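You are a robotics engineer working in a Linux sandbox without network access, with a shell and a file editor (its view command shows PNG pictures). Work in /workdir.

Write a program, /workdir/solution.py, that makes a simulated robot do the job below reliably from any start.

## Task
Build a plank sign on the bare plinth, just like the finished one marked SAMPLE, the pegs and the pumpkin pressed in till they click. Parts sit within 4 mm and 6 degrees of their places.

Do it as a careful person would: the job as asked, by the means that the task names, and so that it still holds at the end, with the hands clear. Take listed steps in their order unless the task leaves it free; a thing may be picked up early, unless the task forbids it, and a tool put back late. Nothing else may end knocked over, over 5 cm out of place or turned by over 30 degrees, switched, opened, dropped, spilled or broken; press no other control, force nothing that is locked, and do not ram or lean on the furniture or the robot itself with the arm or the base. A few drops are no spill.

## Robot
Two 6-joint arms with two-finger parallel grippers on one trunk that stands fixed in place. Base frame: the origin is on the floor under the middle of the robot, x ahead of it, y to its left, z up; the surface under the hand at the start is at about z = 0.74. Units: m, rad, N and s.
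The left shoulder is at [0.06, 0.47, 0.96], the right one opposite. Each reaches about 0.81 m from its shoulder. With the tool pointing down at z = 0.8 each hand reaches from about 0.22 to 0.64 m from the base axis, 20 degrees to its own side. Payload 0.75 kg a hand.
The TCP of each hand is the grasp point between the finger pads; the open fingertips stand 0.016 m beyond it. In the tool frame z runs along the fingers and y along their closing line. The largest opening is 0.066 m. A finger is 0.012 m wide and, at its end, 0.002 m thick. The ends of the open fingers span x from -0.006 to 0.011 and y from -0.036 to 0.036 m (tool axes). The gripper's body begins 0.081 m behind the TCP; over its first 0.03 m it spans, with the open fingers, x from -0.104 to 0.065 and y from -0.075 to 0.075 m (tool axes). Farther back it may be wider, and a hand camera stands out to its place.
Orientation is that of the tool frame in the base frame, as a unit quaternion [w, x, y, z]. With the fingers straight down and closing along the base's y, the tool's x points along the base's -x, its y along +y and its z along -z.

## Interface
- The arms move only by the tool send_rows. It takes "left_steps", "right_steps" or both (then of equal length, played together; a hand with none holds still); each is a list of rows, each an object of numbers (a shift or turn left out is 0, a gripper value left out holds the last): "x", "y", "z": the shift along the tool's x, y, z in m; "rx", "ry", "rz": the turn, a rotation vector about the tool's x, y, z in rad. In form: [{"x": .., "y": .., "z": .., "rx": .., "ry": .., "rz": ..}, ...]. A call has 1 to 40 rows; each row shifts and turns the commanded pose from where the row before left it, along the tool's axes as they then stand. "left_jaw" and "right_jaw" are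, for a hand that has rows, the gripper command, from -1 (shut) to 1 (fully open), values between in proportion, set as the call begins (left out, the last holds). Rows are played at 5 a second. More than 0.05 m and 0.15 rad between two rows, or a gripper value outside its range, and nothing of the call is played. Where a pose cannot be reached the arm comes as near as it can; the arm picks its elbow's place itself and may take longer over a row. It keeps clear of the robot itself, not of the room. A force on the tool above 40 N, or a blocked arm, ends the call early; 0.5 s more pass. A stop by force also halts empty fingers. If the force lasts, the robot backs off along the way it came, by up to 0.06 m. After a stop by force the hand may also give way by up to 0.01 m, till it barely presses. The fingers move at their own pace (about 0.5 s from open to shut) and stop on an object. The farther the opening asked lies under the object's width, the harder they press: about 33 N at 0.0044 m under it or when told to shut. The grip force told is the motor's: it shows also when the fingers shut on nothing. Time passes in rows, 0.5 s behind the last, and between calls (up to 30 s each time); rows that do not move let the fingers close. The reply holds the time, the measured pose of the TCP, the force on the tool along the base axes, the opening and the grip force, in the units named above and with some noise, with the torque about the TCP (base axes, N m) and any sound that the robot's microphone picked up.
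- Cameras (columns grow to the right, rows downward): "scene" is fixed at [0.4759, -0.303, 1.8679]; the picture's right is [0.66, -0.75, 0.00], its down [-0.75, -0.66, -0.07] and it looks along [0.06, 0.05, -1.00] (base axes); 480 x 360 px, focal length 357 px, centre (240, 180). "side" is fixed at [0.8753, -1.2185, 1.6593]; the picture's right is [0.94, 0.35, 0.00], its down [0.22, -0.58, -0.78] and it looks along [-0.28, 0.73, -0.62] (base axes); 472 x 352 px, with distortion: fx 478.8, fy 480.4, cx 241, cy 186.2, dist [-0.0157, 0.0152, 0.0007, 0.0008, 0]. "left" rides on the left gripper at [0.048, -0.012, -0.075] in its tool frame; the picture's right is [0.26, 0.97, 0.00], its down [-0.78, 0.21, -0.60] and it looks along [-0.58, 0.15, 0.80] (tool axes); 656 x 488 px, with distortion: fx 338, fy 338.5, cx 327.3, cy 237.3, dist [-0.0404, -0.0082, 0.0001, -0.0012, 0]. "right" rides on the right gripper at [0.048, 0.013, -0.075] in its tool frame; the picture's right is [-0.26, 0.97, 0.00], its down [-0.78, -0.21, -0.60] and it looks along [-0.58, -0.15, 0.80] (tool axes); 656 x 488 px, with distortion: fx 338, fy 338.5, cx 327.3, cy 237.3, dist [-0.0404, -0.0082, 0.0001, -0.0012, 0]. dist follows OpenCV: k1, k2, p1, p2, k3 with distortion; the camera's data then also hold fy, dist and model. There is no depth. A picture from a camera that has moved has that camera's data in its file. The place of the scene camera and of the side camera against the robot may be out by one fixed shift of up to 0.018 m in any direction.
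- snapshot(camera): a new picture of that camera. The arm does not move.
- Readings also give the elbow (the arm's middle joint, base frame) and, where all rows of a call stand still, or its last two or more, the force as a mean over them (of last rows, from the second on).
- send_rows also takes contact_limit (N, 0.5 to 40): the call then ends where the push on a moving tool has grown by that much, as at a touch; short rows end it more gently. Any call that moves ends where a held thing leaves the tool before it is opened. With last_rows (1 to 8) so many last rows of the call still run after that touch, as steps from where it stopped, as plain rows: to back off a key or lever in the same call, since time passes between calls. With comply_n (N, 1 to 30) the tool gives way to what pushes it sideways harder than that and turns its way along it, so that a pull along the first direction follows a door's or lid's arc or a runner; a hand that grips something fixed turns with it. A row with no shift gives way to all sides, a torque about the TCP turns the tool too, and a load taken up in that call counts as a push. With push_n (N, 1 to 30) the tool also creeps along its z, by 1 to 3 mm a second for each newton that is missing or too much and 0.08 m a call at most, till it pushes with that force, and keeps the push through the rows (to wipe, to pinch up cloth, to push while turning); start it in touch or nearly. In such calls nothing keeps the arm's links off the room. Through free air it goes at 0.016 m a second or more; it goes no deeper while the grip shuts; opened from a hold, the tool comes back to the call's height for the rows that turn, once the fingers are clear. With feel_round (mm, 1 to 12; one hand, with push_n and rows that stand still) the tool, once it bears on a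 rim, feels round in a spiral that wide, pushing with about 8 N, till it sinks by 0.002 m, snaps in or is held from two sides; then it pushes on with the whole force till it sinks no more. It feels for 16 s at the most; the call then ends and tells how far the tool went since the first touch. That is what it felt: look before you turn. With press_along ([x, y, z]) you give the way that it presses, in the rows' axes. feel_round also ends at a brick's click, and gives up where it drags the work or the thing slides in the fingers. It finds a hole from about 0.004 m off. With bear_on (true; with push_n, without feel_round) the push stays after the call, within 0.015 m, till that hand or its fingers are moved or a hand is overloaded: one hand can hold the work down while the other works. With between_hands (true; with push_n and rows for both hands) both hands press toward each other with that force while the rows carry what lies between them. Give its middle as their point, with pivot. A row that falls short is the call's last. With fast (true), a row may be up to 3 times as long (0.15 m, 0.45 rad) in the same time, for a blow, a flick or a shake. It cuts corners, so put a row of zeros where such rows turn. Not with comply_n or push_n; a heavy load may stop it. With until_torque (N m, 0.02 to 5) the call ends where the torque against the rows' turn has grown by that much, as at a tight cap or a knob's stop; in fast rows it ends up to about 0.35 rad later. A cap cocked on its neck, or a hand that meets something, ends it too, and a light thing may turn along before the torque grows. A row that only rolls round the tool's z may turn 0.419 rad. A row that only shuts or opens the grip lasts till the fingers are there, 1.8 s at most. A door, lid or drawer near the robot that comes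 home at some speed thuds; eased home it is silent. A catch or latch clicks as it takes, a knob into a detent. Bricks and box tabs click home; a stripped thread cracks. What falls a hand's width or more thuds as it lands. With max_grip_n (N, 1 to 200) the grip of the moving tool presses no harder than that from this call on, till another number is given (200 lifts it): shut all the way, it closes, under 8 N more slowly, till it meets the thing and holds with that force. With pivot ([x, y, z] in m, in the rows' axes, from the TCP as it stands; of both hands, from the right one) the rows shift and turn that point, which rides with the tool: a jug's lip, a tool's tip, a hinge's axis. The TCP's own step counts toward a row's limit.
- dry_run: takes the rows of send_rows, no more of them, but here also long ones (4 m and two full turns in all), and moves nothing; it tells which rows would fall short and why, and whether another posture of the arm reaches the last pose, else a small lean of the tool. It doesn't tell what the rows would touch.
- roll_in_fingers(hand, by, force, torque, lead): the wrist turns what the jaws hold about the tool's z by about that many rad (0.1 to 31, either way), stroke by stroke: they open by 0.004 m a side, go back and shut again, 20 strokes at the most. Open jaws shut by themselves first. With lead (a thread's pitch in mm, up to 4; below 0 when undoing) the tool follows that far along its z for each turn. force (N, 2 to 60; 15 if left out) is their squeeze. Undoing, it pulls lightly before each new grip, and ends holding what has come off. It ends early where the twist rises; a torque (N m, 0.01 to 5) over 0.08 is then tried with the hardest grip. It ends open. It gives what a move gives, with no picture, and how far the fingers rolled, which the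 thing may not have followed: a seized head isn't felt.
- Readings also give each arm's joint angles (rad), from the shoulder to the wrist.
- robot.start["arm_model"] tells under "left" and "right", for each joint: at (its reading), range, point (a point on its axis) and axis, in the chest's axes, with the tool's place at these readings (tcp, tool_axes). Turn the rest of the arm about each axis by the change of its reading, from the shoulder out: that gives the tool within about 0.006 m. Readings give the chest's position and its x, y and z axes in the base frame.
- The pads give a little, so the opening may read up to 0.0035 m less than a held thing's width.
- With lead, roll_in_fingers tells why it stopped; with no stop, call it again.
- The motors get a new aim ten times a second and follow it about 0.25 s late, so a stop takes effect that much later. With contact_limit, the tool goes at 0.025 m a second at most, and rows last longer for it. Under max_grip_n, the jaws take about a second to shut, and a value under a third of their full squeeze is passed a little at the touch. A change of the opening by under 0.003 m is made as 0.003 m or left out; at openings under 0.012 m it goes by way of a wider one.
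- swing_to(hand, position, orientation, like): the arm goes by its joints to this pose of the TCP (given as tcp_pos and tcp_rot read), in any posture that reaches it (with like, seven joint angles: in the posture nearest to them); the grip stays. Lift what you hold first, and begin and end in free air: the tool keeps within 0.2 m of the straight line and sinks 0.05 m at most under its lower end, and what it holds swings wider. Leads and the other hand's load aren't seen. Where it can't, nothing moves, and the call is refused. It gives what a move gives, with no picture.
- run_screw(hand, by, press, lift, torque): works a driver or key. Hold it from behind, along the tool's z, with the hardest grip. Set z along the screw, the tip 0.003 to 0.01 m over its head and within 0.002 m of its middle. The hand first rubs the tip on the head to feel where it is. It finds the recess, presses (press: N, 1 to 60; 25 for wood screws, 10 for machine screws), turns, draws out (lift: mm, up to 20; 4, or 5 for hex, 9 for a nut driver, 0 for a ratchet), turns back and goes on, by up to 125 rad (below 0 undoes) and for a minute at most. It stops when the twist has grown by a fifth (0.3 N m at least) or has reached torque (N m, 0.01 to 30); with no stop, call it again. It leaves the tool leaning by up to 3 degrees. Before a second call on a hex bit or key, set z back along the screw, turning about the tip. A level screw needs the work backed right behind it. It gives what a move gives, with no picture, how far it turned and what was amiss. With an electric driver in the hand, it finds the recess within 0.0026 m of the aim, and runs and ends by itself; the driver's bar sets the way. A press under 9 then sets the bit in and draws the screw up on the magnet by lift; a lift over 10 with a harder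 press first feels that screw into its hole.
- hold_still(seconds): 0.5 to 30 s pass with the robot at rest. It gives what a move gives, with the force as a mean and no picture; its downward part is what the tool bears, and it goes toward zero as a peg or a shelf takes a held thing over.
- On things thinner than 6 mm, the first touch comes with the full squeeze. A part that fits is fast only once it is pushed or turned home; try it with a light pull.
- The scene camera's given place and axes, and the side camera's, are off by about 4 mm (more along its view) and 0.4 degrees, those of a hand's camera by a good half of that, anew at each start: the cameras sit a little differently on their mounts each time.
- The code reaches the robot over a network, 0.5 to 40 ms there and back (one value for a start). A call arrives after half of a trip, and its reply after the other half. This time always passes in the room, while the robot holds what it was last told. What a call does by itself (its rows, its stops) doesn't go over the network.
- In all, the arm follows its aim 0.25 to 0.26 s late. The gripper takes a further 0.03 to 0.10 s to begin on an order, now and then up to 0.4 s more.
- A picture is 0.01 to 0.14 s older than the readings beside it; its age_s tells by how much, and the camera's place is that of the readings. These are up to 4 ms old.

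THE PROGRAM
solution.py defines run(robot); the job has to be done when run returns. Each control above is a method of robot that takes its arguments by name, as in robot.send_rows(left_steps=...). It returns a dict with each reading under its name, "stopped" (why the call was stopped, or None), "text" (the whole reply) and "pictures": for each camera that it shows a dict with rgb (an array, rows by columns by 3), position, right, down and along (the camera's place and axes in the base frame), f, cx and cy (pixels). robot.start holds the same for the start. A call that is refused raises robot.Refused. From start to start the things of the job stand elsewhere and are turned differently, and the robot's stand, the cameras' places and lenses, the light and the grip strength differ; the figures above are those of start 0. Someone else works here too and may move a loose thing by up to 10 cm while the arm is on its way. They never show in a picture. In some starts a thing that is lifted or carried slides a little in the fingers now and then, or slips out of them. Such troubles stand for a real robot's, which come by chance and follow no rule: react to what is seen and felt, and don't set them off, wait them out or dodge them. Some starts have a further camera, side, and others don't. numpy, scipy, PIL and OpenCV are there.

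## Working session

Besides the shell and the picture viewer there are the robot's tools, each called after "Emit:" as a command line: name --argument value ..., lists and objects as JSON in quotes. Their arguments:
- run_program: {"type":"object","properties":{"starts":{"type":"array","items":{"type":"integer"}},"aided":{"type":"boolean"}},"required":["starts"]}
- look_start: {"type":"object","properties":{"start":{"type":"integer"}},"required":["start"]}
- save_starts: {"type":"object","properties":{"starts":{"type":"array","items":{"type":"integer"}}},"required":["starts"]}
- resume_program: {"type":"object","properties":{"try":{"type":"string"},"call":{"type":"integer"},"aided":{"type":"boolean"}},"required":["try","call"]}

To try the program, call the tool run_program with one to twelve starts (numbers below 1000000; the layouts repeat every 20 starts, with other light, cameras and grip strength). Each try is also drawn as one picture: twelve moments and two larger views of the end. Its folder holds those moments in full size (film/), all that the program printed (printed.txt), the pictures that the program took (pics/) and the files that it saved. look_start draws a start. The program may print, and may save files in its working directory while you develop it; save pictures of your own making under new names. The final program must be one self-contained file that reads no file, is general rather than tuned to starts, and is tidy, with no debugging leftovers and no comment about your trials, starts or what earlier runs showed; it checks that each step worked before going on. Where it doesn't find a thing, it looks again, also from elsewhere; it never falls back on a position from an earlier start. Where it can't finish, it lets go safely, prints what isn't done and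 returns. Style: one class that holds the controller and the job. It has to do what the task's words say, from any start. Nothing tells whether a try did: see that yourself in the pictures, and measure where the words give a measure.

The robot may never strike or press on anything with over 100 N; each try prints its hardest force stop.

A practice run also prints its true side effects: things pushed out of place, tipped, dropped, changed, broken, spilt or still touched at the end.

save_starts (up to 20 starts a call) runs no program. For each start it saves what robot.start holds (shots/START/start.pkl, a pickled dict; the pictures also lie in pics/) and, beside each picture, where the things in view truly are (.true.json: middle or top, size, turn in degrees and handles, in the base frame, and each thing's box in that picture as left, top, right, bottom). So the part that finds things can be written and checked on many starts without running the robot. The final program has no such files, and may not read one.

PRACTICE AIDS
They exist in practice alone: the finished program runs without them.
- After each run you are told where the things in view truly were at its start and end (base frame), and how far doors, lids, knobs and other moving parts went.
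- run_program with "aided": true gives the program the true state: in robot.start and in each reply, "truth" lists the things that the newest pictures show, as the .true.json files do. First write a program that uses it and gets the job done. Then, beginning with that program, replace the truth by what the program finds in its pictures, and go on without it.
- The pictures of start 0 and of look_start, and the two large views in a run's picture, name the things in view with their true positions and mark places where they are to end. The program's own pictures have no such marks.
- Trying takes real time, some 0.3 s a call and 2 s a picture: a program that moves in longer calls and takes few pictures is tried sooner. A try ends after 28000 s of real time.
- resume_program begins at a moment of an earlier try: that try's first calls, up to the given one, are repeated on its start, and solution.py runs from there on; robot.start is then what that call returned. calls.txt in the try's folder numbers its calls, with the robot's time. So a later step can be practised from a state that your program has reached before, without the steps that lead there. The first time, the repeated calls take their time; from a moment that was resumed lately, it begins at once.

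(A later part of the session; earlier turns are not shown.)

```bash
cd /workdir; wc -l src/*.py; diff -r src src_ctx12_start | head -300
```

```text
   191 src/a_geometry.py
   282 src/b_shapes.py
   155 src/c_pictures.py
   148 src/d_state.py
   382 src/e_seeing.py
   260 src/f_moving.py
   228 src/g_survey.py
   242 src/h_planning.py
   390 src/i_handling.py
   153 src/j_job.py
     4 src/z_run.py
  2435 total
diff -r src/b_shapes.py src_ctx12_start/b_shapes.py
4c4
< FACES, SHAFT = 14, 0.0053
---
> FACES = 14
84c84
<     pin = zip([0.0011, SHAFT / 2, SHAFT / 2], [tip, tip + 0.007, 0])
---
>     pin = zip([0.0011, 0.00265, 0.00265], [tip, tip + 0.007, 0])
86c86
<     solids = [drum(radius, -half_height, half_height, colour), drum(SHAFT / 2, tip, -half_height, TAN),
---
>     solids = [drum(radius, -half_height, half_height, colour), drum(0.00265, tip, -half_height, TAN),
159c159
< OPENING, SPARE, EMPTY = 0.066, 0.014, 0.0015
---
> OPENING, SPARE = 0.066, 0.014
202c202
<     return Record(T=T, pinch=pinch, width=width, gape=np.clip(width + SPARE, 0.028 * (width > SHAFT), OPENING),
---
>     return Record(T=T, pinch=pinch, width=width, gape=np.clip(width + SPARE, 0.028, OPENING),
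219,220c219
<             for depth, cost in ((0.016, 0), (0.006, 1.5))[:1 + (abs(tilt) > 0.7)]:
<                 found.append(grasp(height * Z, closing, -Z, tilt, depth, 2 * POST_HALF, cost + 0.3 * abs(closing[0]) + 4 * height))
---
>             found.append(grasp(height * Z, closing, -Z, tilt, 0.016, 2 * POST_HALF, 0.3 * abs(closing[0]) + 4 * height))
252,253c251,255
<     """Ways to take a peg or the pumpkin at T by its head or its shaft, good enough to lay it down elsewhere."""
<     found, tilts = [], np.radians([-30, -15, 0, 15, 30, 40, 46, 50, 54, 58])
---
>     """Ways to take a peg or the pumpkin at T from above, good enough to lay it down elsewhere.
> 
>     Where the fingers have to close along its shaft, they pass over that and take the head by its upper rim.
>     """
>     found, tilts = [], np.radians([-30, -15, 0, 15, 30, 40, 46, 50, 54])
256,265c258,266
<         _, level, approach = axes.T @ T[:3, :3]
<         holds = [grasp(0 * Z, level, approach, 0, depth * form.radius / PEG.radius, 2 * form.radius,
<                        3 * level[2] ** 2 + 1.2 - 120 * depth) for depth in (0.009, 0.005, 0.001) if abs(level[2]) < 0.83]
<         for side, depth in itertools.product((1, -1), (0.005, 0.003)) if abs(level[2]) > 0.7 and tilt > 0.5 else ():
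<             pinches = (grasp(-(form.half_height + along) * Z, side * unit(np.cross(approach, Z)), approach, 0, depth,
<                              SHAFT, 3.5 - 300 * depth) for along in np.arange(0.011, form.depth - 0.004, 0.002))
<             holds += itertools.islice((hold for hold in pinches if gap(FINGER, hold.T, form.planes[:1]) > 0.002), 1)
<         for hold in holds:
<             hold.back, hold.costs = shift(0, 0, -0.022 - 1.3 * form.radius), hold.costs + abs(tilt) / 2
<         found += holds
---
>         under, closing, approach = axes.T @ T[:3, :3]
>         along = abs(closing[2])
>         pinches = [(0 * Z, depth * form.radius / PEG.radius, 2 * form.radius, 3 * along ** 2 + 1.2 - 120 * depth)
>                    for depth in (0.009, 0.005, 0.001) if along < 0.83]
>         if along > 0.88 and tilt > 0.5:
>             pinches = [(-0.013 * under, 0.003, 2 * form.half_height + 0.001, 13 - 10 * along)]
>         for point, depth, width, cost in pinches:
>             found.append(grasp(point, closing, approach, 0, depth, width, cost + abs(tilt) / 2))
>             found[-1].back = shift(axes[2] * (0.022 + 1.3 * form.radius))
diff -r src/e_seeing.py src_ctx12_start/e_seeing.py
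15,18c15
<         """Points on the things' visible edges, and how the unknowns move them in the picture.
< 
<         The ends of a held post count for little: its tenon is easily mistaken for a socket's rim.
<         """
---
>         """Points on the things' visible edges, and how the unknowns move them in the picture."""
45d41
<         trust = 1 - 0.99 * end * (owned @ [thing.form is POST and thing.parent in HANDS for thing in things])
50c46
<                       weight=trust / ((0.35 ** 2 + slop ** 2) * np.maximum(1, fellows * spacing / 18)))
---
>                       weight=1 / ((0.35 ** 2 + slop ** 2) * np.maximum(1, fellows * spacing / 18)))
365,367c361,363
<     def groove_votes(self, view, post):
<         """For each quarter turn of a post, how well its groove would fit a picture."""
<         found, votes, form, post.form = post.value, np.zeros(4), post.form, POST
---
>     def read_groove(self, view, post):
>         """Turns the estimate of a standing post to the quarter whose groove fits; whether that was clear."""
>         upright, votes, post.form = post.value, np.zeros(4), POST
369c365
<             post.value = found @ turn(quarter * np.pi / 2 * Z)
---
>             post.value = upright @ turn(quarter * np.pi / 2 * Z)
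374,375c370,373
<         post.value, post.form = found, form
<         return votes
---
>         post.value = upright
>         self.rename(post, turn(votes.argmax() * np.pi / 2 * Z))
>         post.form = POST if votes.max() - np.sort(votes)[-2] > 70 else PLAIN_POST
>         return post.form is POST
diff -r src/g_survey.py src_ctx12_start/g_survey.py
147d146
<         """Turns the estimate of a post to the quarter whose groove fits."""
149,150c148,149
<         view, votes, top = None, np.zeros(4), move(self.where(post), (POST_TOP - 0.02) * Z)
<         for _ in range(5):
---
>         view, top = None, move(self.where(post), (POST_TOP - 0.02) * Z)
>         for _ in range(4):
152,156c151,152
<             if view and post.fits:
<                 votes += self.groove_votes(view, post)
<             if votes.max() - np.sort(votes)[-2] > 70:
<                 post.form = POST
<                 return self.rename(post, turn(votes.argmax() * np.pi / 2 * Z))
---
>             if view and post.fits and self.read_groove(view, post):
>                 return
diff -r src/h_planning.py src_ctx12_start/h_planning.py
225,228d224
<     def attitude(self, thing):
<         """How a part would rest on the table if it kept its present tilt."""
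<         return grounded(thing.form, pose(self.where(thing)[:3, :3]))
< 
diff -r src/i_handling.py src_ctx12_start/i_handling.py
50,51c50
<         width = self.arms[hand].width
<         return width > EMPTY and abs(width - hold.width + 0.002) < 0.003 + 0.13 * hold.width
---
>         return abs(self.arms[hand].width - hold.width + 0.002) < 0.003 + 0.13 * hold.width
130c129
<         task, holds = self.parking(thing, way, self.attitude(thing) if thing.name == "post" else None), None
---
>         task, holds = self.parking(thing, way), None
151c150
<             for rest in thing.form.rests[:1] + [self.attitude(thing)]:
---
>             for rest in thing.form.rests[:1] + [grounded(thing.form, pose(self.where(thing)[:3, :3]))]:
266,267c265
<         If that doesn't find the hole, the taps spread round it, with a look from other sides now and then.
<         Returns the goal where it went in.
---
>         If that doesn't find the hole, the taps spread round it. Returns the goal where it went in.
272,275d269
<             if count % 5 == 4:
<                 self.guide(thing, [shift(aim + (depth + 0.005) * Z) @ goal], 0.002, tremble=0)
<                 self.watch(thing, [base], [point], goal, 0)
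<                 goal = self.where(base) @ place
292,294d285
<         self.glance(post, self.plinth)
<         if self.miss(post, goal)[2] > 0.009:
<             raise Trouble("the post hasn't sunk into its socket")
348,349c339,341
<         self.sounds.clear()
<         for base, hole, depth, enough in holes:
---
> 
>         def enter(base, hole, depth, enough):
>             nonlocal goal
351,357c343,347
<             try:
<                 goal = self.tap_in(thing, base, goal, tip, depth, enough)
<             except Trouble:
<                 if base.form is not POST:
<                     raise
<                 break
<         else:
---
>             goal = self.tap_in(thing, base, goal, tip, depth, enough)
> 
>         self.sounds.clear()
>         enter(*holes[0])
>         if all(self.attempt(enter, *hole) for hole in holes[1:]):
diff -r src/j_job.py src_ctx12_start/j_job.py
30c30
<         if arm.held and arm.width <= EMPTY:
---
>         if arm.held and arm.width < 0.003:
84c84
<         self.empty_hands(but=thing if thing.tries % (6 if thing.name == "post" else 3) else None)
---
>         self.empty_hands(but=None if thing.tries % 3 == 0 else thing)
```

```bash
cd /workdir; cat dev/t23.py; cat dev/ck.py; cat dev/build.sh; cat dev/x7.py; cat dev/ed.py
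```

```text
from ck import *
import sol
for f,name in (('057_start207/ck_082','pumpkin'),('057_start207/ck_128','pumpkin'),('055_start196/ck_344','peg'),('055_start187/ck_1*pumpkin','pumpkin')):
    b=ck(f); t=max([x for x in b.things if x.name==name],key=lambda x:b.where(x)[0,3])
    b.rename(t, turn(np.arctan2(*b.where(t)[2, 1::-1]) * Z)); T=b.where(t)
    t0=time.time(); holds=rough_grasps(t.form,T); t1=time.time()
    task=b.parking(t,[b.where(b.plinth)])
    p=b.plan(t,task,holds); print(f,T[:3,3],T[:3,2],len(holds),sum(h.width==SHAFT for h in holds),'%.1fs %.1fs'%(t1-t0,time.time()-t1))
    if p:
        W=T@p.way; q=b.solve(p.hand,W); print('  ',p.hand,'cost %.1f'%p.cost,'w',p.hold.width,'at',mm(move(p.hold.T,p.hold.pinch)),'pinch',mm(p.hold.pinch),'z',W[:3,2],'y',W[:3,1],'q',q,'to',p.poses[0][:3,3])
    planes=b.obstacles(but=[t]); own=planes_of([(t.form,T)])
    r=sorted([(float(b.effort('right',h,T@h.ways,.055)[0]),k) for k,h in enumerate(holds) if h.width==SHAFT])[:8]
    for e,k in r:
        h=holds[k]; W=T@h.T; q=b.solve('right',W)
        print('     eff %.1f'%e,mm(move(h.T,h.pinch)[2]),mm(h.pinch[2]),'tilt %.0f'%np.degrees(np.arccos(-W[2,2])),q,[float(mm(gap(*l,planes))) for l in b.limbs('right',q,h.gape)[:4]],b.fits_in('right',h,W,.055,planes,own))
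from t import *
import sol
FORMS={k:v for k,v in vars(sol).items() if isinstance(v,Record) and hasattr(v,'cloud')}
class U(pickle.Unpickler):
    def persistent_load(s,k): return FORMS[k]
def ck(f,cls=SignBuilder):
    b=object.__new__(cls); vars(b).update(U(open(glob.glob('/workdir/runs/'+f+'*')[0],'rb')).load()); return b
def mm(v): return np.round(np.asarray(v) * 1e3, 1)
#!/bin/bash
# build.sh [experiment.py] -> solution.py (debug build); without argument the final build
cd /workdir
if [ -n "$1" ]; then cat src/[a-y]_*.py dev/dbg.py "$1" > solution.py; else cat src/[a-z]_*.py > solution.py; fi
python -c "import ast;ast.parse(open('/workdir/solution.py').read())" && wc -l solution.py

FILM = False
def body(b):
    b.persist(b.mount, b.rail)
def run(robot):
    guarded(robot, body, '/workdir/runs/052_start151/ck_350_mount_rail.pkl')
import os; os.chdir('/workdir')
import glob
def path(p): return p if '/' in p else glob.glob(f'src/{p}_*.py')[0]
def sub(p,a,b):
    p=path(p); s=open(p).read(); assert a in s,(p,a); assert s.count(a)==1,(p,a,'many'); open(p,'w').write(s.replace(a,b))
def cut(p,a,z,b):
    "replace from the start of a up to the start of z (or the end) by b"
    p=path(p); s=open(p).read(); i=s.index(a); j=s.index(z,i+1) if z else len(s); open(p,'w').write(s[:i]+b+s[j:])
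```

```bash
cd /workdir; sed -n 155,282p src/b_shapes.py; cat src/h_planning.py
```

```text
    bar.rests = [grounded(bar, turn(angle * over)) for angle in (0, np.pi / 2)]
FACE_UP, FACE_DOWN = (Record(**{**vars(PLANK), "rests": [grounded(PLANK, turn(angle * X))]})
                      for angle in (-np.pi / 2, np.pi / 2))

OPENING, SPARE, EMPTY = 0.066, 0.014, 0.0015
FINGER = shape([solid([(x, y, 0.016) for x in (-0.003, 0.0105) for y in (0, 0.0025)]
                      + [(x, y, -0.045) for x in (-0.031, 0.023) for y in (0, 0.029)]),
                box((-0.031, 0.023), (0, 0.035), (-0.08, -0.045))], spacing=0.005)
PALM = shape([box((-0.037, 0.027), (-0.075, 0.075), (-0.098, -0.076)),
              box((0.03, 0.066), (-0.026, 0.026), (-0.1, -0.073)),
              box((-0.115, -0.037), (-0.027, 0.027), (-0.14, -0.095)),
              box((-0.037, 0.035), (-0.036, 0.036), (-0.225, -0.098))], spacing=0.01)
LOWER_LINK = shape([box((-FOREARM - 0.03, 0.025), (-0.036, 0.036), (-0.036, 0.036))])
UPPER_LINK = shape([box((-0.07, 0.03), (-0.045, 0.045), (-0.12, UPPER_ARM + 0.03))])
PLATFORM = shape([box((-0.4, 0.19), (-0.9, 0.9), (0.7, 0.84))], spacing=1)
ROOM = shape([box((-0.4, 1.5), (-1.2, 1.2), (0.5, TABLE))] + PLATFORM.solids, spacing=1)
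BOARD = shape([block(SOCKET_X + POST_HALF, POST_HALF, 0, RAIL_Z, y=SOCKET_Y)], spacing=0.02)
MIRROR = np.diag([1.0, -1, 1, 1])


def planes_of(placed):
    """The planes, in the base frame, of shapes given with their poses."""
    return np.vstack([form.planes @ inv(T) for form, T in placed])


def heights(points, planes):
    """How far each point lies over each plane of each body."""
    rows = np.float32(planes.reshape(-1, 4))
    return (np.float32(points) @ rows[:, :3].T + rows[:, 3]).reshape(len(points), -1, FACES)


def gap(form, T, planes):
    """How near a shape comes to any of the bodies, up to 0.1 m."""
    points = move(T, form.cloud)
    middle = (points.min(0) + points.max(0)) / 2
    near = heights(middle[None], planes)[0].max(1) < np.linalg.norm(np.ptp(points, axis=0)) / 2 + 0.06
    return min(0.1, heights(points, planes[near]).max(2).min()) if near.any() else 0.1


def grasp(point, closing, approach, tilt, depth, width, cost):
    """A tool pose that pinches a point, depth behind the fingertips, tilted about the closing line.

    Its ways are the tool poses, each with a cost, from which shutting the fingers leads to it.
    """
    axes = turn(tilt * closing)[:3, :3] @ np.c_[np.cross(closing, approach), closing, approach]
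    pinch = np.array([0.0035, 0, 0.016 - depth])
    T = pose(axes, point) @ shift(-pinch)
    return Record(T=T, pinch=pinch, width=width, gape=np.clip(width + SPARE, 0.028 * (width > SHAFT), OPENING),
                  ways=T[None], costs=np.array([cost]))


def degrees(limit, step):
    return np.radians(np.arange(-limit, limit + 1, step))


def grasps(form):
    """The ways to take hold of a thing, in its own frame."""
    both, found = (1, -1), []
    if form.pieces:
        for tilt, depth in itertools.product(degrees(140, 10), (0.0105, 0.008, 0.0055)):
            found.append(grasp(0.002 * abs(np.sin(tilt)) * Z, Y, -Z, tilt, depth, 2 * form.radius,
                               0.9 * abs(tilt) + 0.15 * (tilt < 0) + 1.25 - 120 * depth))
    elif form is POST:
        for closing, tilt, height in itertools.product((Y, -Y, X, -X), degrees(90, 15), (0.166, 0.125, 0.085)):
            for depth, cost in ((0.016, 0), (0.006, 1.5))[:1 + (abs(tilt) > 0.7)]:
                found.append(grasp(height * Z, closing, -Z, tilt, depth, 2 * POST_HALF, cost + 0.3 * abs(closing[0]) + 4 * height))
    elif form is PLANK:
        for side, tilt, x in itertools.product(both, degrees(30, 10), (0, -0.015, 0.015, -0.03, 0.03)):
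            found.append(grasp((x, 0, 0.026), side * Y, -Z, tilt, 0.01, 0.008, 1.5 * abs(tilt) + 20 * abs(x)))
    elif form is FACE_UP or form is FACE_DOWN:
        for side, tilt, x in itertools.product(both, degrees(50, 10), (0, -0.03, 0.03)):
            found.append(grasp((x, 0, PLANK_HIGH / 2), side * Z, -form.rests[0][2, :3], tilt,
                               (0.0012 - 0.0068 * abs(np.sin(tilt))) / np.cos(tilt), PLANK_HIGH, abs(tilt) + 10 * abs(x)))
    elif form is RAIL:
        for side, up, tilt, x in itertools.product(both, both, degrees(45, 15), (0, -0.03, 0.03, -0.08, 0.08)):
            for closing, approach, width in ((Y, Z, 0.032), (Z, Y, 0.016)):
                found.append(grasp((x, 0, 0), side * closing, up * approach, tilt, 0.0035 - 0.004 * abs(tilt), width,
                                   0.7 * abs(tilt) + 500 * x * x))
    elif form is PLINTH:
        for end, side, tilt in itertools.product(both, both, degrees(40, 10)):
            for closing, wall in ((end * X, 0.135 - SOCKET_X - SOCKET_HALF), (Y, 0.05 - SOCKET_Y - SOCKET_HALF)):
                point = np.array([end * SOCKET_X, SOCKET_Y, PLINTH_TOP - 0.002]) + closing * (SOCKET_HALF + wall / 2)
                point -= turn(tilt * side * closing)[:3, 2] * (0.007, 0.007, 0)
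                found.append(grasp(point, side * closing, -Z, tilt, 0.005 - 0.005 * abs(tilt), wall, 1.5 * abs(tilt)))
    skews = degrees(0 if form is POST else 32, 4)
    for hold in found:
        points = move(inv(hold.T), form.cloud)
        hold.back = shift(0, 0, min(-0.04, points[np.abs(points[:, 0]) < 0.025, 2].min() - 0.022))
        if form.pieces:
            hold.ways = np.array([turn(roll * Z) @ hold.T for roll in degrees(180, 10)[1:]])
        else:
            hold.ways = np.array([hold.T @ turn(skew * X, hold.pinch) for skew in skews])
            hold.costs = hold.costs + 4 * np.abs(skews)
    return found


def rough_grasps(form, T):
    """Ways to take a peg or the pumpkin at T by its head or its shaft, good enough to lay it down elsewhere."""
    found, tilts = [], np.radians([-30, -15, 0, 15, 30, 40, 46, 50, 54, 58])
    for heading, tilt in itertools.product(degrees(180, 10)[1:], tilts):
        axes = pointing(0 * Z, heading, tilt)[:3, :3]
        _, level, approach = axes.T @ T[:3, :3]
        holds = [grasp(0 * Z, level, approach, 0, depth * form.radius / PEG.radius, 2 * form.radius,
                       3 * level[2] ** 2 + 1.2 - 120 * depth) for depth in (0.009, 0.005, 0.001) if abs(level[2]) < 0.83]
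        for side, depth in itertools.product((1, -1), (0.005, 0.003)) if abs(level[2]) > 0.7 and tilt > 0.5 else ():
            pinches = (grasp(-(form.half_height + along) * Z, side * unit(np.cross(approach, Z)), approach, 0, depth,
                             SHAFT, 3.5 - 300 * depth) for along in np.arange(0.011, form.depth - 0.004, 0.002))
            holds += itertools.islice((hold for hold in pinches if gap(FINGER, hold.T, form.planes[:1]) > 0.002), 1)
        for hold in holds:
            hold.back, hold.costs = shift(0, 0, -0.022 - 1.3 * form.radius), hold.costs + abs(tilt) / 2
        found += holds
    return found


def thumbs(form):
    """Ways to set both fingertips on the head of a standing peg or pumpkin, astride its stem."""
    found = []
    for tilt in degrees(50, 10):
        tip = np.array([0.00375 + 0.00675 * np.clip(5 * tilt, -1, 1), 0, 0.016])
        T = pointing((form.half_height + 0.003) * Z, 0, tilt) @ shift(-tip)
        found.append(Record(T=T, pinch=tip, width=0.012, gape=0.012, back=shift(0.04 * T[2, :3]), costs=np.array([abs(tilt)]),
                            ways=np.array([turn(roll * Z) @ T for roll in degrees(180, 10)[1:]])))
    return found


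for graspable in (PEG, PUMPKIN, POST, PLANK, FACE_UP, FACE_DOWN, RAIL, PLINTH):
    graspable.grasps = grasps(graspable)
PLAIN_POST.grasps = POST.grasps

    # ------------------------------------------------------------ planning

    def task(self, thing, site=None):
        """The poses in the sign that a part may take, with the plinth where it is or at a site.

        The part begins to go in from `rise` over its goal, and is let go `sink` over it at most.
        """
        site, rise, sink = self.where(self.plinth) if site is None else site, 0.012, 0
        if thing.name == "post":
            places, rise = [SOCKETS[[post is thing for post in self.posts].index(True)]], rise + TENON
        elif thing.name == "plank":
            level = [plank is thing for plank in self.planks].index(True)
            places, depth = [plank_place(level)], POST_TOP - level * PLANK_HIGH
            rise, sink = depth + 0.016, max(0, depth - 0.05)
        elif thing.form is RAIL:
            places = [shift(0, SOCKET_Y, RAIL_Z) @ turn(np.pi * axis) for axis in (0 * X, X, Y, Z)]
        else:
            holes = [(x, SOCKET_Y, RAIL_Z + RAIL_HALF) for x in (-PEG_X, PEG_X)]
            holes = holes if thing.form is PEG else [(*PUMPKIN_AT, PLINTH_TOP)]
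            places = [shift(hole - (thing.form.tip + thing.form.depth) * Z) @ turn(roll * Z)
                      for hole in holes for roll in degrees(180, 15)[1:]]
            rise, sink = rise + thing.form.depth + 0.02 * (thing.form is PUMPKIN), -0.001 - 0.002 * (thing.form is PUMPKIN)
        taken = [(inv(self.where(self.plinth)) @ self.where(other))[:3, 3]
                 for other in self.things if other.seated and other.form is thing.form and other is not thing]
        places = [T for T in places if all(np.linalg.norm(T[:3, 3] - at) > 0.02 for at in taken)]
        return Record(goals=site @ np.array(places), rise=rise, sink=sink, extra=0.0)

    def effort(self, hand, hold, poses, rise, sink=0):
        """How awkward it is to reach tool poses, to back off from them and to rise above them."""
        at, backed, above = (strain(self.solve(hand, T)) for T in (
            shift(0, 0, sink) @ poses, shift(0, 0, sink) @ poses @ hold.back, shift(0, 0, rise) @ poses))
        return at + above / 2 + backed / 4

    def fits_in(self, hand, hold, T, rise, planes, own, spare=0.0):
        """Whether the hand has room to take or leave a thing at tool pose T, and to lift it."""
        everything = np.vstack([planes, own])
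        checks = ((T, hold.gape, everything), (T @ hold.back, hold.gape, everything), (T, hold.width - 0.003, planes),
                  (shift(0, 0, rise / 2) @ T, hold.width, planes), (shift(0, 0, rise) @ T, hold.width, planes))
        return all(self.room(hand, self.solve(hand, U), near, opening, finger_planes=planes) > spare
                   for U, opening, near in checks)

    def lift_of(self, thing):
        if thing.name == "plank" and thing.parent is self.plinth:
            return TABLE + RAIL_Z + 0.01 - self.where(thing)[2, 3]
        return 0.055 if thing.form.pieces else 0.04

    def plan(self, thing, task, holds=None, start=None):
        """The best hand and grasp for moving a thing to one of a task's goals, or None."""
        start = self.where(thing) if start is None else start
        planes, lift = self.obstacles(but=[thing]), self.lift_of(thing)
        whim = 0.4 * max(0, thing.tries - 1)
        options = [(hold.costs + self.effort(hand, hold, start @ hold.ways, lift) + self.rng.uniform(0, whim), hand, hold)
                   for hand, hold in itertools.product(HANDS, holds or thing.form.grasps)]
        best, own = Record(cost=HOPELESS), planes_of([(thing.form, start)])
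        for takes, hand, hold in sorted(options, key=lambda option: option[0].min()):
            if takes.min() + np.min(task.extra) > best.cost - 0.1:
                break
            gives = self.giving(hand, hold, task)
            take = next((k for k in np.argsort(takes)[:12] if takes[k] + gives.min() < best.cost - 0.1
                         and self.fits_in(hand, hold, start @ hold.ways[k], lift, planes, own)), None)
            if take is not None:
                cost, goal = self.choose_goal(hand, thing, hold, task, planes, best.cost - takes[take])
                if goal is not None:
                    best = Record(cost=cost + takes[take], thing=thing, hand=hand, hold=hold, way=hold.ways[take],
                                  task=task, poses=[goal, shift(0, 0, task.rise) @ goal])
        return best if best.cost < HOPELESS else None

    def giving(self, hand, hold, task):
        return task.extra + self.effort(hand, hold, task.goals @ hold.T, task.rise, task.sink)

    def choose_goal(self, hand, thing, hold, task, planes, limit=HOPELESS, spare=0.0):
        """The cost and the pose of the easiest goal at which a hand with this grasp has room.

        A round part may turn in the fingers, so the palm should have room to spare;
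        a plank should not be left to slide far down its grooves.
        """
        costs, best = self.giving(hand, hold, task), (np.inf, None)
        for k in np.argsort(costs)[:25]:
            T, cost = shift(0, 0, task.sink) @ task.goals[k], costs[k]
            if cost < limit and thing.form.pieces:
                cost += 2 * np.exp(-max(0, gap(PALM, T @ hold.T, planes)) / 0.012)
            elif cost < limit and task.sink > FAR_SLIDE:
                cost += 0.5 * (gap(PALM, shift(0, 0, FAR_SLIDE) @ task.goals[k] @ hold.T, planes) < 0.007)
            if cost < limit and self.fits_in(hand, hold, T @ hold.T, task.rise - task.sink, planes,
                                             planes_of([(thing.form, T)]), spare):
                best, limit = (cost, task.goals[k]), cost - 0.1
        return best

    @staticmethod
    def clearance(placed, form, rest, states, table=1):
        """How far a thing that rests at each (x, y, yaw) is, seen from above, from all that is placed."""
        def cell(points):
            return (points[..., :2] - MAP_CORNER) / CELL

        free = np.ones(MAP_SIZE, np.uint8) * table
        for other, T in placed:
            cv2.fillConvexPoly(free, cv2.convexHull(np.int32(cell(move(T, other.cloud)) + 0.5)), 0)
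        distance = np.minimum(cv2.distanceTransform(free, cv2.DIST_L2, 5), 100) * np.float32(CELL)
        points = move(rest, form.cloud)[:, :2]
        points = points[np.unique(np.round(points / 0.02), axis=0, return_index=True)[1]]
        corners = move(rest, np.vstack([body.points for body in form.solids]))[:, :2]
        points = np.vstack([points, corners[ConvexHull(corners).vertices]]) @ (1, 1j)
        at = np.exp(1j * states[:, 2:]) * points + states[:, :1] + 1j * states[:, 1:2]
        return sample(distance, cell(np.stack([at.real, at.imag], -1))).min(1)

    def fixed(self):
        return self.placed([self.post_rack, self.plank_rack, self.sample]) + [(PLATFORM, np.eye(4))]

    def loose(self):
        return [thing for thing in self.present() if not thing.seated and thing.parent is None
                and not among(thing, (self.post_rack, self.plank_rack, self.sample, self.plinth))]

    def ease(self, things, places, sites):
        """What it takes, obstacles apart, to bring each of some like parts to each place at each site."""
        chance = np.full((len(things), len(places), len(sites)), 1e-30)
        starts = np.array([self.where(thing) for thing in things])[:, None]
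        for hand, hold in itertools.product(HANDS, things[0].form.grasps):
            takes = (hold.costs + self.effort(hand, hold, starts @ hold.ways, 0.04)).min(1)
            if takes.min() < 4:
                gives = 1.7 * strain(self.solve(hand, sites @ (np.array(places) @ hold.T)[:, None]))
                chance += np.exp(-(takes[:, None, None] + gives) / 0.3)
        return -0.3 * np.log(chance)

    def site_costs(self, states):
        """How ill each (x, y, yaw) of the plinth suits the building."""
        sites = np.array([flat(*state) for state in states])
        posts = self.ease(self.posts, [shift(0, 0, 0.03) @ T for T in SOCKETS], sites)
        planks = self.ease(self.planks, [shift(0, SOCKET_Y, RAIL_Z + 0.012)], sites)
        beside = self.clearance(self.placed(self.planks + self.posts), BOARD, np.eye(4), states)
        posts = np.minimum(posts[0, 0] + posts[1, 1], posts[0, 1] + posts[1, 0])
        tools = sites @ np.array([pointing((*PUMPKIN_AT, 0.043), heading, 0.8) for heading in (1.2, 1.6, 2.0)])[:, None]
        front = np.min([strain(self.solve(hand, tools)) for hand in HANDS], 0)
        front += np.exp((0.24 - tools[..., 0, 3] + 0.13 * tools[..., 0, 2]) / 0.02)
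        far = np.max([np.linalg.norm(states[:, :2] - arm.shoulder[:2, 3], axis=1) for arm in self.arms.values()], 0)
        return 0.4 * (posts + np.minimum(planks, 3.5).sum((0, 1)) / 2 + np.minimum(front.min(0), 3) / 1.5
                      + np.exp((0.085 - beside) / 0.02) + np.exp((far - 0.74) / 0.04))

    def plinth_way(self):
        """Poses that lead the plinth over the table to a good site, clear of racks and the sample."""
        T = self.where(self.plinth)
        axes = [now + step * np.arange(np.ceil((low - now) / step), np.floor((high - now) / step) + 1)
                for now, step, low, high in ((T[0, 3], 0.015, 0.23, 0.8), (T[1, 3], 0.015, -0.42, 0.42))]
        axes.append(yaw_of(T) + np.radians(7.5) * np.arange(-16, 17))
        grid = np.stack(np.meshgrid(*axes, indexing="ij"), -1)
        states = grid.reshape(-1, 3)
        first = np.linalg.norm(states - (*T[:2, 3], yaw_of(T)), axis=1).argmin()
        hard = self.clearance(self.fixed(), PLINTH, np.eye(4), states)
        toll = 1 + 6 * np.exp(-hard / 0.012) + np.where(hard < min(0.009, hard[first] - 0.002), 1e3, 0)
        for thing in self.loose():
            toll += 0.6 * (self.clearance(self.placed([thing]), PLINTH, np.eye(4), states) < 0.02)
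        index, moves, size = np.arange(len(states)).reshape(grid.shape[:3]), [], grid.shape[:3]
        for step in list(itertools.product((-1, 0, 1), repeat=3))[14:]:
            a, b = (index[tuple(slice(max(0, way * k), n + min(0, way * k)) for k, n in zip(step, size))].ravel()
                    for way in (1, -1))
            moves.append((a, b, np.linalg.norm(np.multiply(step, (0.015, 0.015, 0.022))) * (toll[a] + toll[b]) / 2))
        a, b, length = map(np.concatenate, zip(*moves))
        cost, before = dijkstra(csr_matrix((length, (a, b)), (len(states),) * 2), False, first, True)
        ends = np.flatnonzero((cost < 5) & (states[:, 0] < 0.52) & (np.abs(states[:, 1]) < 0.25) & (index.ravel() % 2 == 0))
        ends = np.r_[first, ends]
        cost = cost[ends] + self.site_costs(states[ends]) + 0.3 * np.exp(-hard[ends] / 0.012) + 0.25 * (ends != first)
        way = [ends[cost.argmin()]]
        while way[-1] != first:
            way.append(before[way[-1]])
        way = states[way[::-1]]
        way[1:-1] = (way[:-2] + way[1:-1] + way[2:]) / 3
        return [flat(*state) for state in way]

    def plan_drag(self, way):
        """The hand and grasp that take the plinth farthest along its way, or None."""
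        options, planes = [], self.obstacles(but=[self.plinth])
        for hand, hold in itertools.product(HANDS, PLINTH.grasps):
            whim = self.plinth.tries * (8 * (1 + hold.T[2, 2]) + self.rng.uniform())
            for T, cost in zip(hold.ways, hold.costs):
                efforts = self.effort(hand, hold, np.array(way) @ T, 0.0)
                count = np.argmin(np.r_[efforts < 4, False])
                if count > 1:
                    options.append((cost + whim + efforts[:count].max() / 2, count, hand, hold, T))

        def worth(option):
            return option[0] + 3 * (1 - option[1] / len(way)) + (option[1] < len(way))

        best = None
        for cost, count, hand, hold, T in sorted(options, key=worth)[:60]:
            if best and worth((cost, count)) >= worth(best):
                break
            if self.fits_in(hand, hold, way[0] @ T, 0.0, planes, planes_of([(PLINTH, way[0])])):
                clear = [self.room(hand, self.solve(hand, U @ T), planes, hold.gape) > 0.003 for U in way[:count]]
                option = cost, np.argmin(clear + [False]), hand, hold, T
                if option[1] > 1 and (best is None or worth(option) < worth(best)):
                    best = option
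        return best and Record(thing=self.plinth, poses=way[1:best[1]], hand=best[2], hold=best[3], way=best[4])

    def plan_rack(self):
        """A short pull on the plank rack, by one of its planks, if that brings a far plank within reach; or None."""
        rack, *racked = self.family(self.plank_rack)
        T = self.where(rack)
        steps = np.array([0 * X] + [far * turn(way * Z)[:3, 0] for way in degrees(180, 15) for far in (0.025, RACK_PULL)])
        starts = np.array([[shift(step) @ self.where(plank) for plank in racked] for step in steps])[:, :, None]
        costs = np.min([(hold.costs + self.effort(hand, hold, starts @ hold.ways, 0.04)).min(2)
                        for hand, hold in itertools.product(HANDS, PLANK.grasps)], 0).max(1)
        others = self.placed(self.present(but=[rack] + racked)) + [(PLATFORM, np.eye(4))]
        room = self.clearance(others, PLANK_RACK, np.eye(4), (*T[:2, 3], yaw_of(T)) + steps)
        best = np.where(room > min(0.01, room[0] - 0.002), costs, np.inf).argmin()
        if costs[0] < FAR_PLANK or costs[best] > costs[0] - 0.4:
            return None
        plank = max(racked, key=lambda plank: self.middle(plank) @ steps[best])
        return self.plan(plank, Record(goals=shift(steps[best]) @ self.where(plank)[None], rise=0, sink=0, extra=0.0))

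    def onward(self, thing, places, site):
        """What it would take to set a part in from each of some like places, with the plinth at a site."""
        costs, task, options = np.full(len(places), BLOCKED), self.task(thing, site), []
        planes = self.obstacles(but=self.loose() + [thing, self.plinth])
        for hand, hold in itertools.product(HANDS, thing.form.grasps):
            ways = [T for T in [hold.T, turn(np.pi * Z) @ hold.T][:1 + bool(thing.form.pieces)] if (places[0] @ T)[2, 2] < -0.6]
            give = self.giving(hand, hold, task).min() if ways else np.inf
            if give < 4:
                takes = hold.costs.min() + np.min([self.effort(hand, hold, places @ T, self.lift_of(thing)) for T in ways], 0)
                options.append((give, takes, hand, hold))
        for give, takes, hand, hold in sorted(options, key=lambda option: option[0] + option[1].min()):
            if (give + takes < np.minimum(costs, costs.min() + 2) - 0.3).any():
                costs = np.minimum(costs, takes + self.choose_goal(hand, thing, hold, task, planes, 4)[0])
        return costs

    def attitude(self, thing):
        """How a part would rest on the table if it kept its present tilt."""
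        return grounded(thing.form, pose(self.where(thing)[:3, :3]))

    def parking(self, thing, way, rest=None, sink=0):
        """The task of laying a part at a free place, off the plinth's way, from where it can go into the sign."""
        rest = thing.form.rests[0] if rest is None else rest
        states = np.array(list(itertools.product(np.arange(0.24, 0.66, 0.03), np.arange(-0.66, 0.67, 0.03), degrees(180, 30)[1:])))
        others = self.placed([other for other in self.loose() if other is not thing]) + [(PLINTH, T) for T in way]
        room = self.clearance(self.fixed() + others, thing.form, rest, states, self.table)
        tall = self.clearance([(BOARD, way[-1])] + self.placed([post for post in self.posts if not post.seated]),
                              thing.form, rest, states)
        keep = np.argsort(-np.minimum(room / 0.022, tall / 0.06))[:max(100, np.sum((room > 0.022) & (tall > 0.06)))]
        places = np.array([flat(*state) @ rest for state in states[keep]])
        extra = self.onward(thing, places, way[-1]) + 2 * np.exp(-room[keep] / 0.025) + 4 * np.exp(-tall[keep] / 0.05)
        extra += np.linalg.norm(places[:, :2, 3] - self.where(thing)[:2, 3], axis=1)
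        twins = [np.eye(4)] + [turn(np.pi * X)] * (thing.form is RAIL)
        return Record(goals=np.vstack([places @ twin for twin in twins]), rise=0.04, sink=sink, extra=np.tile(extra, len(twins)))
```

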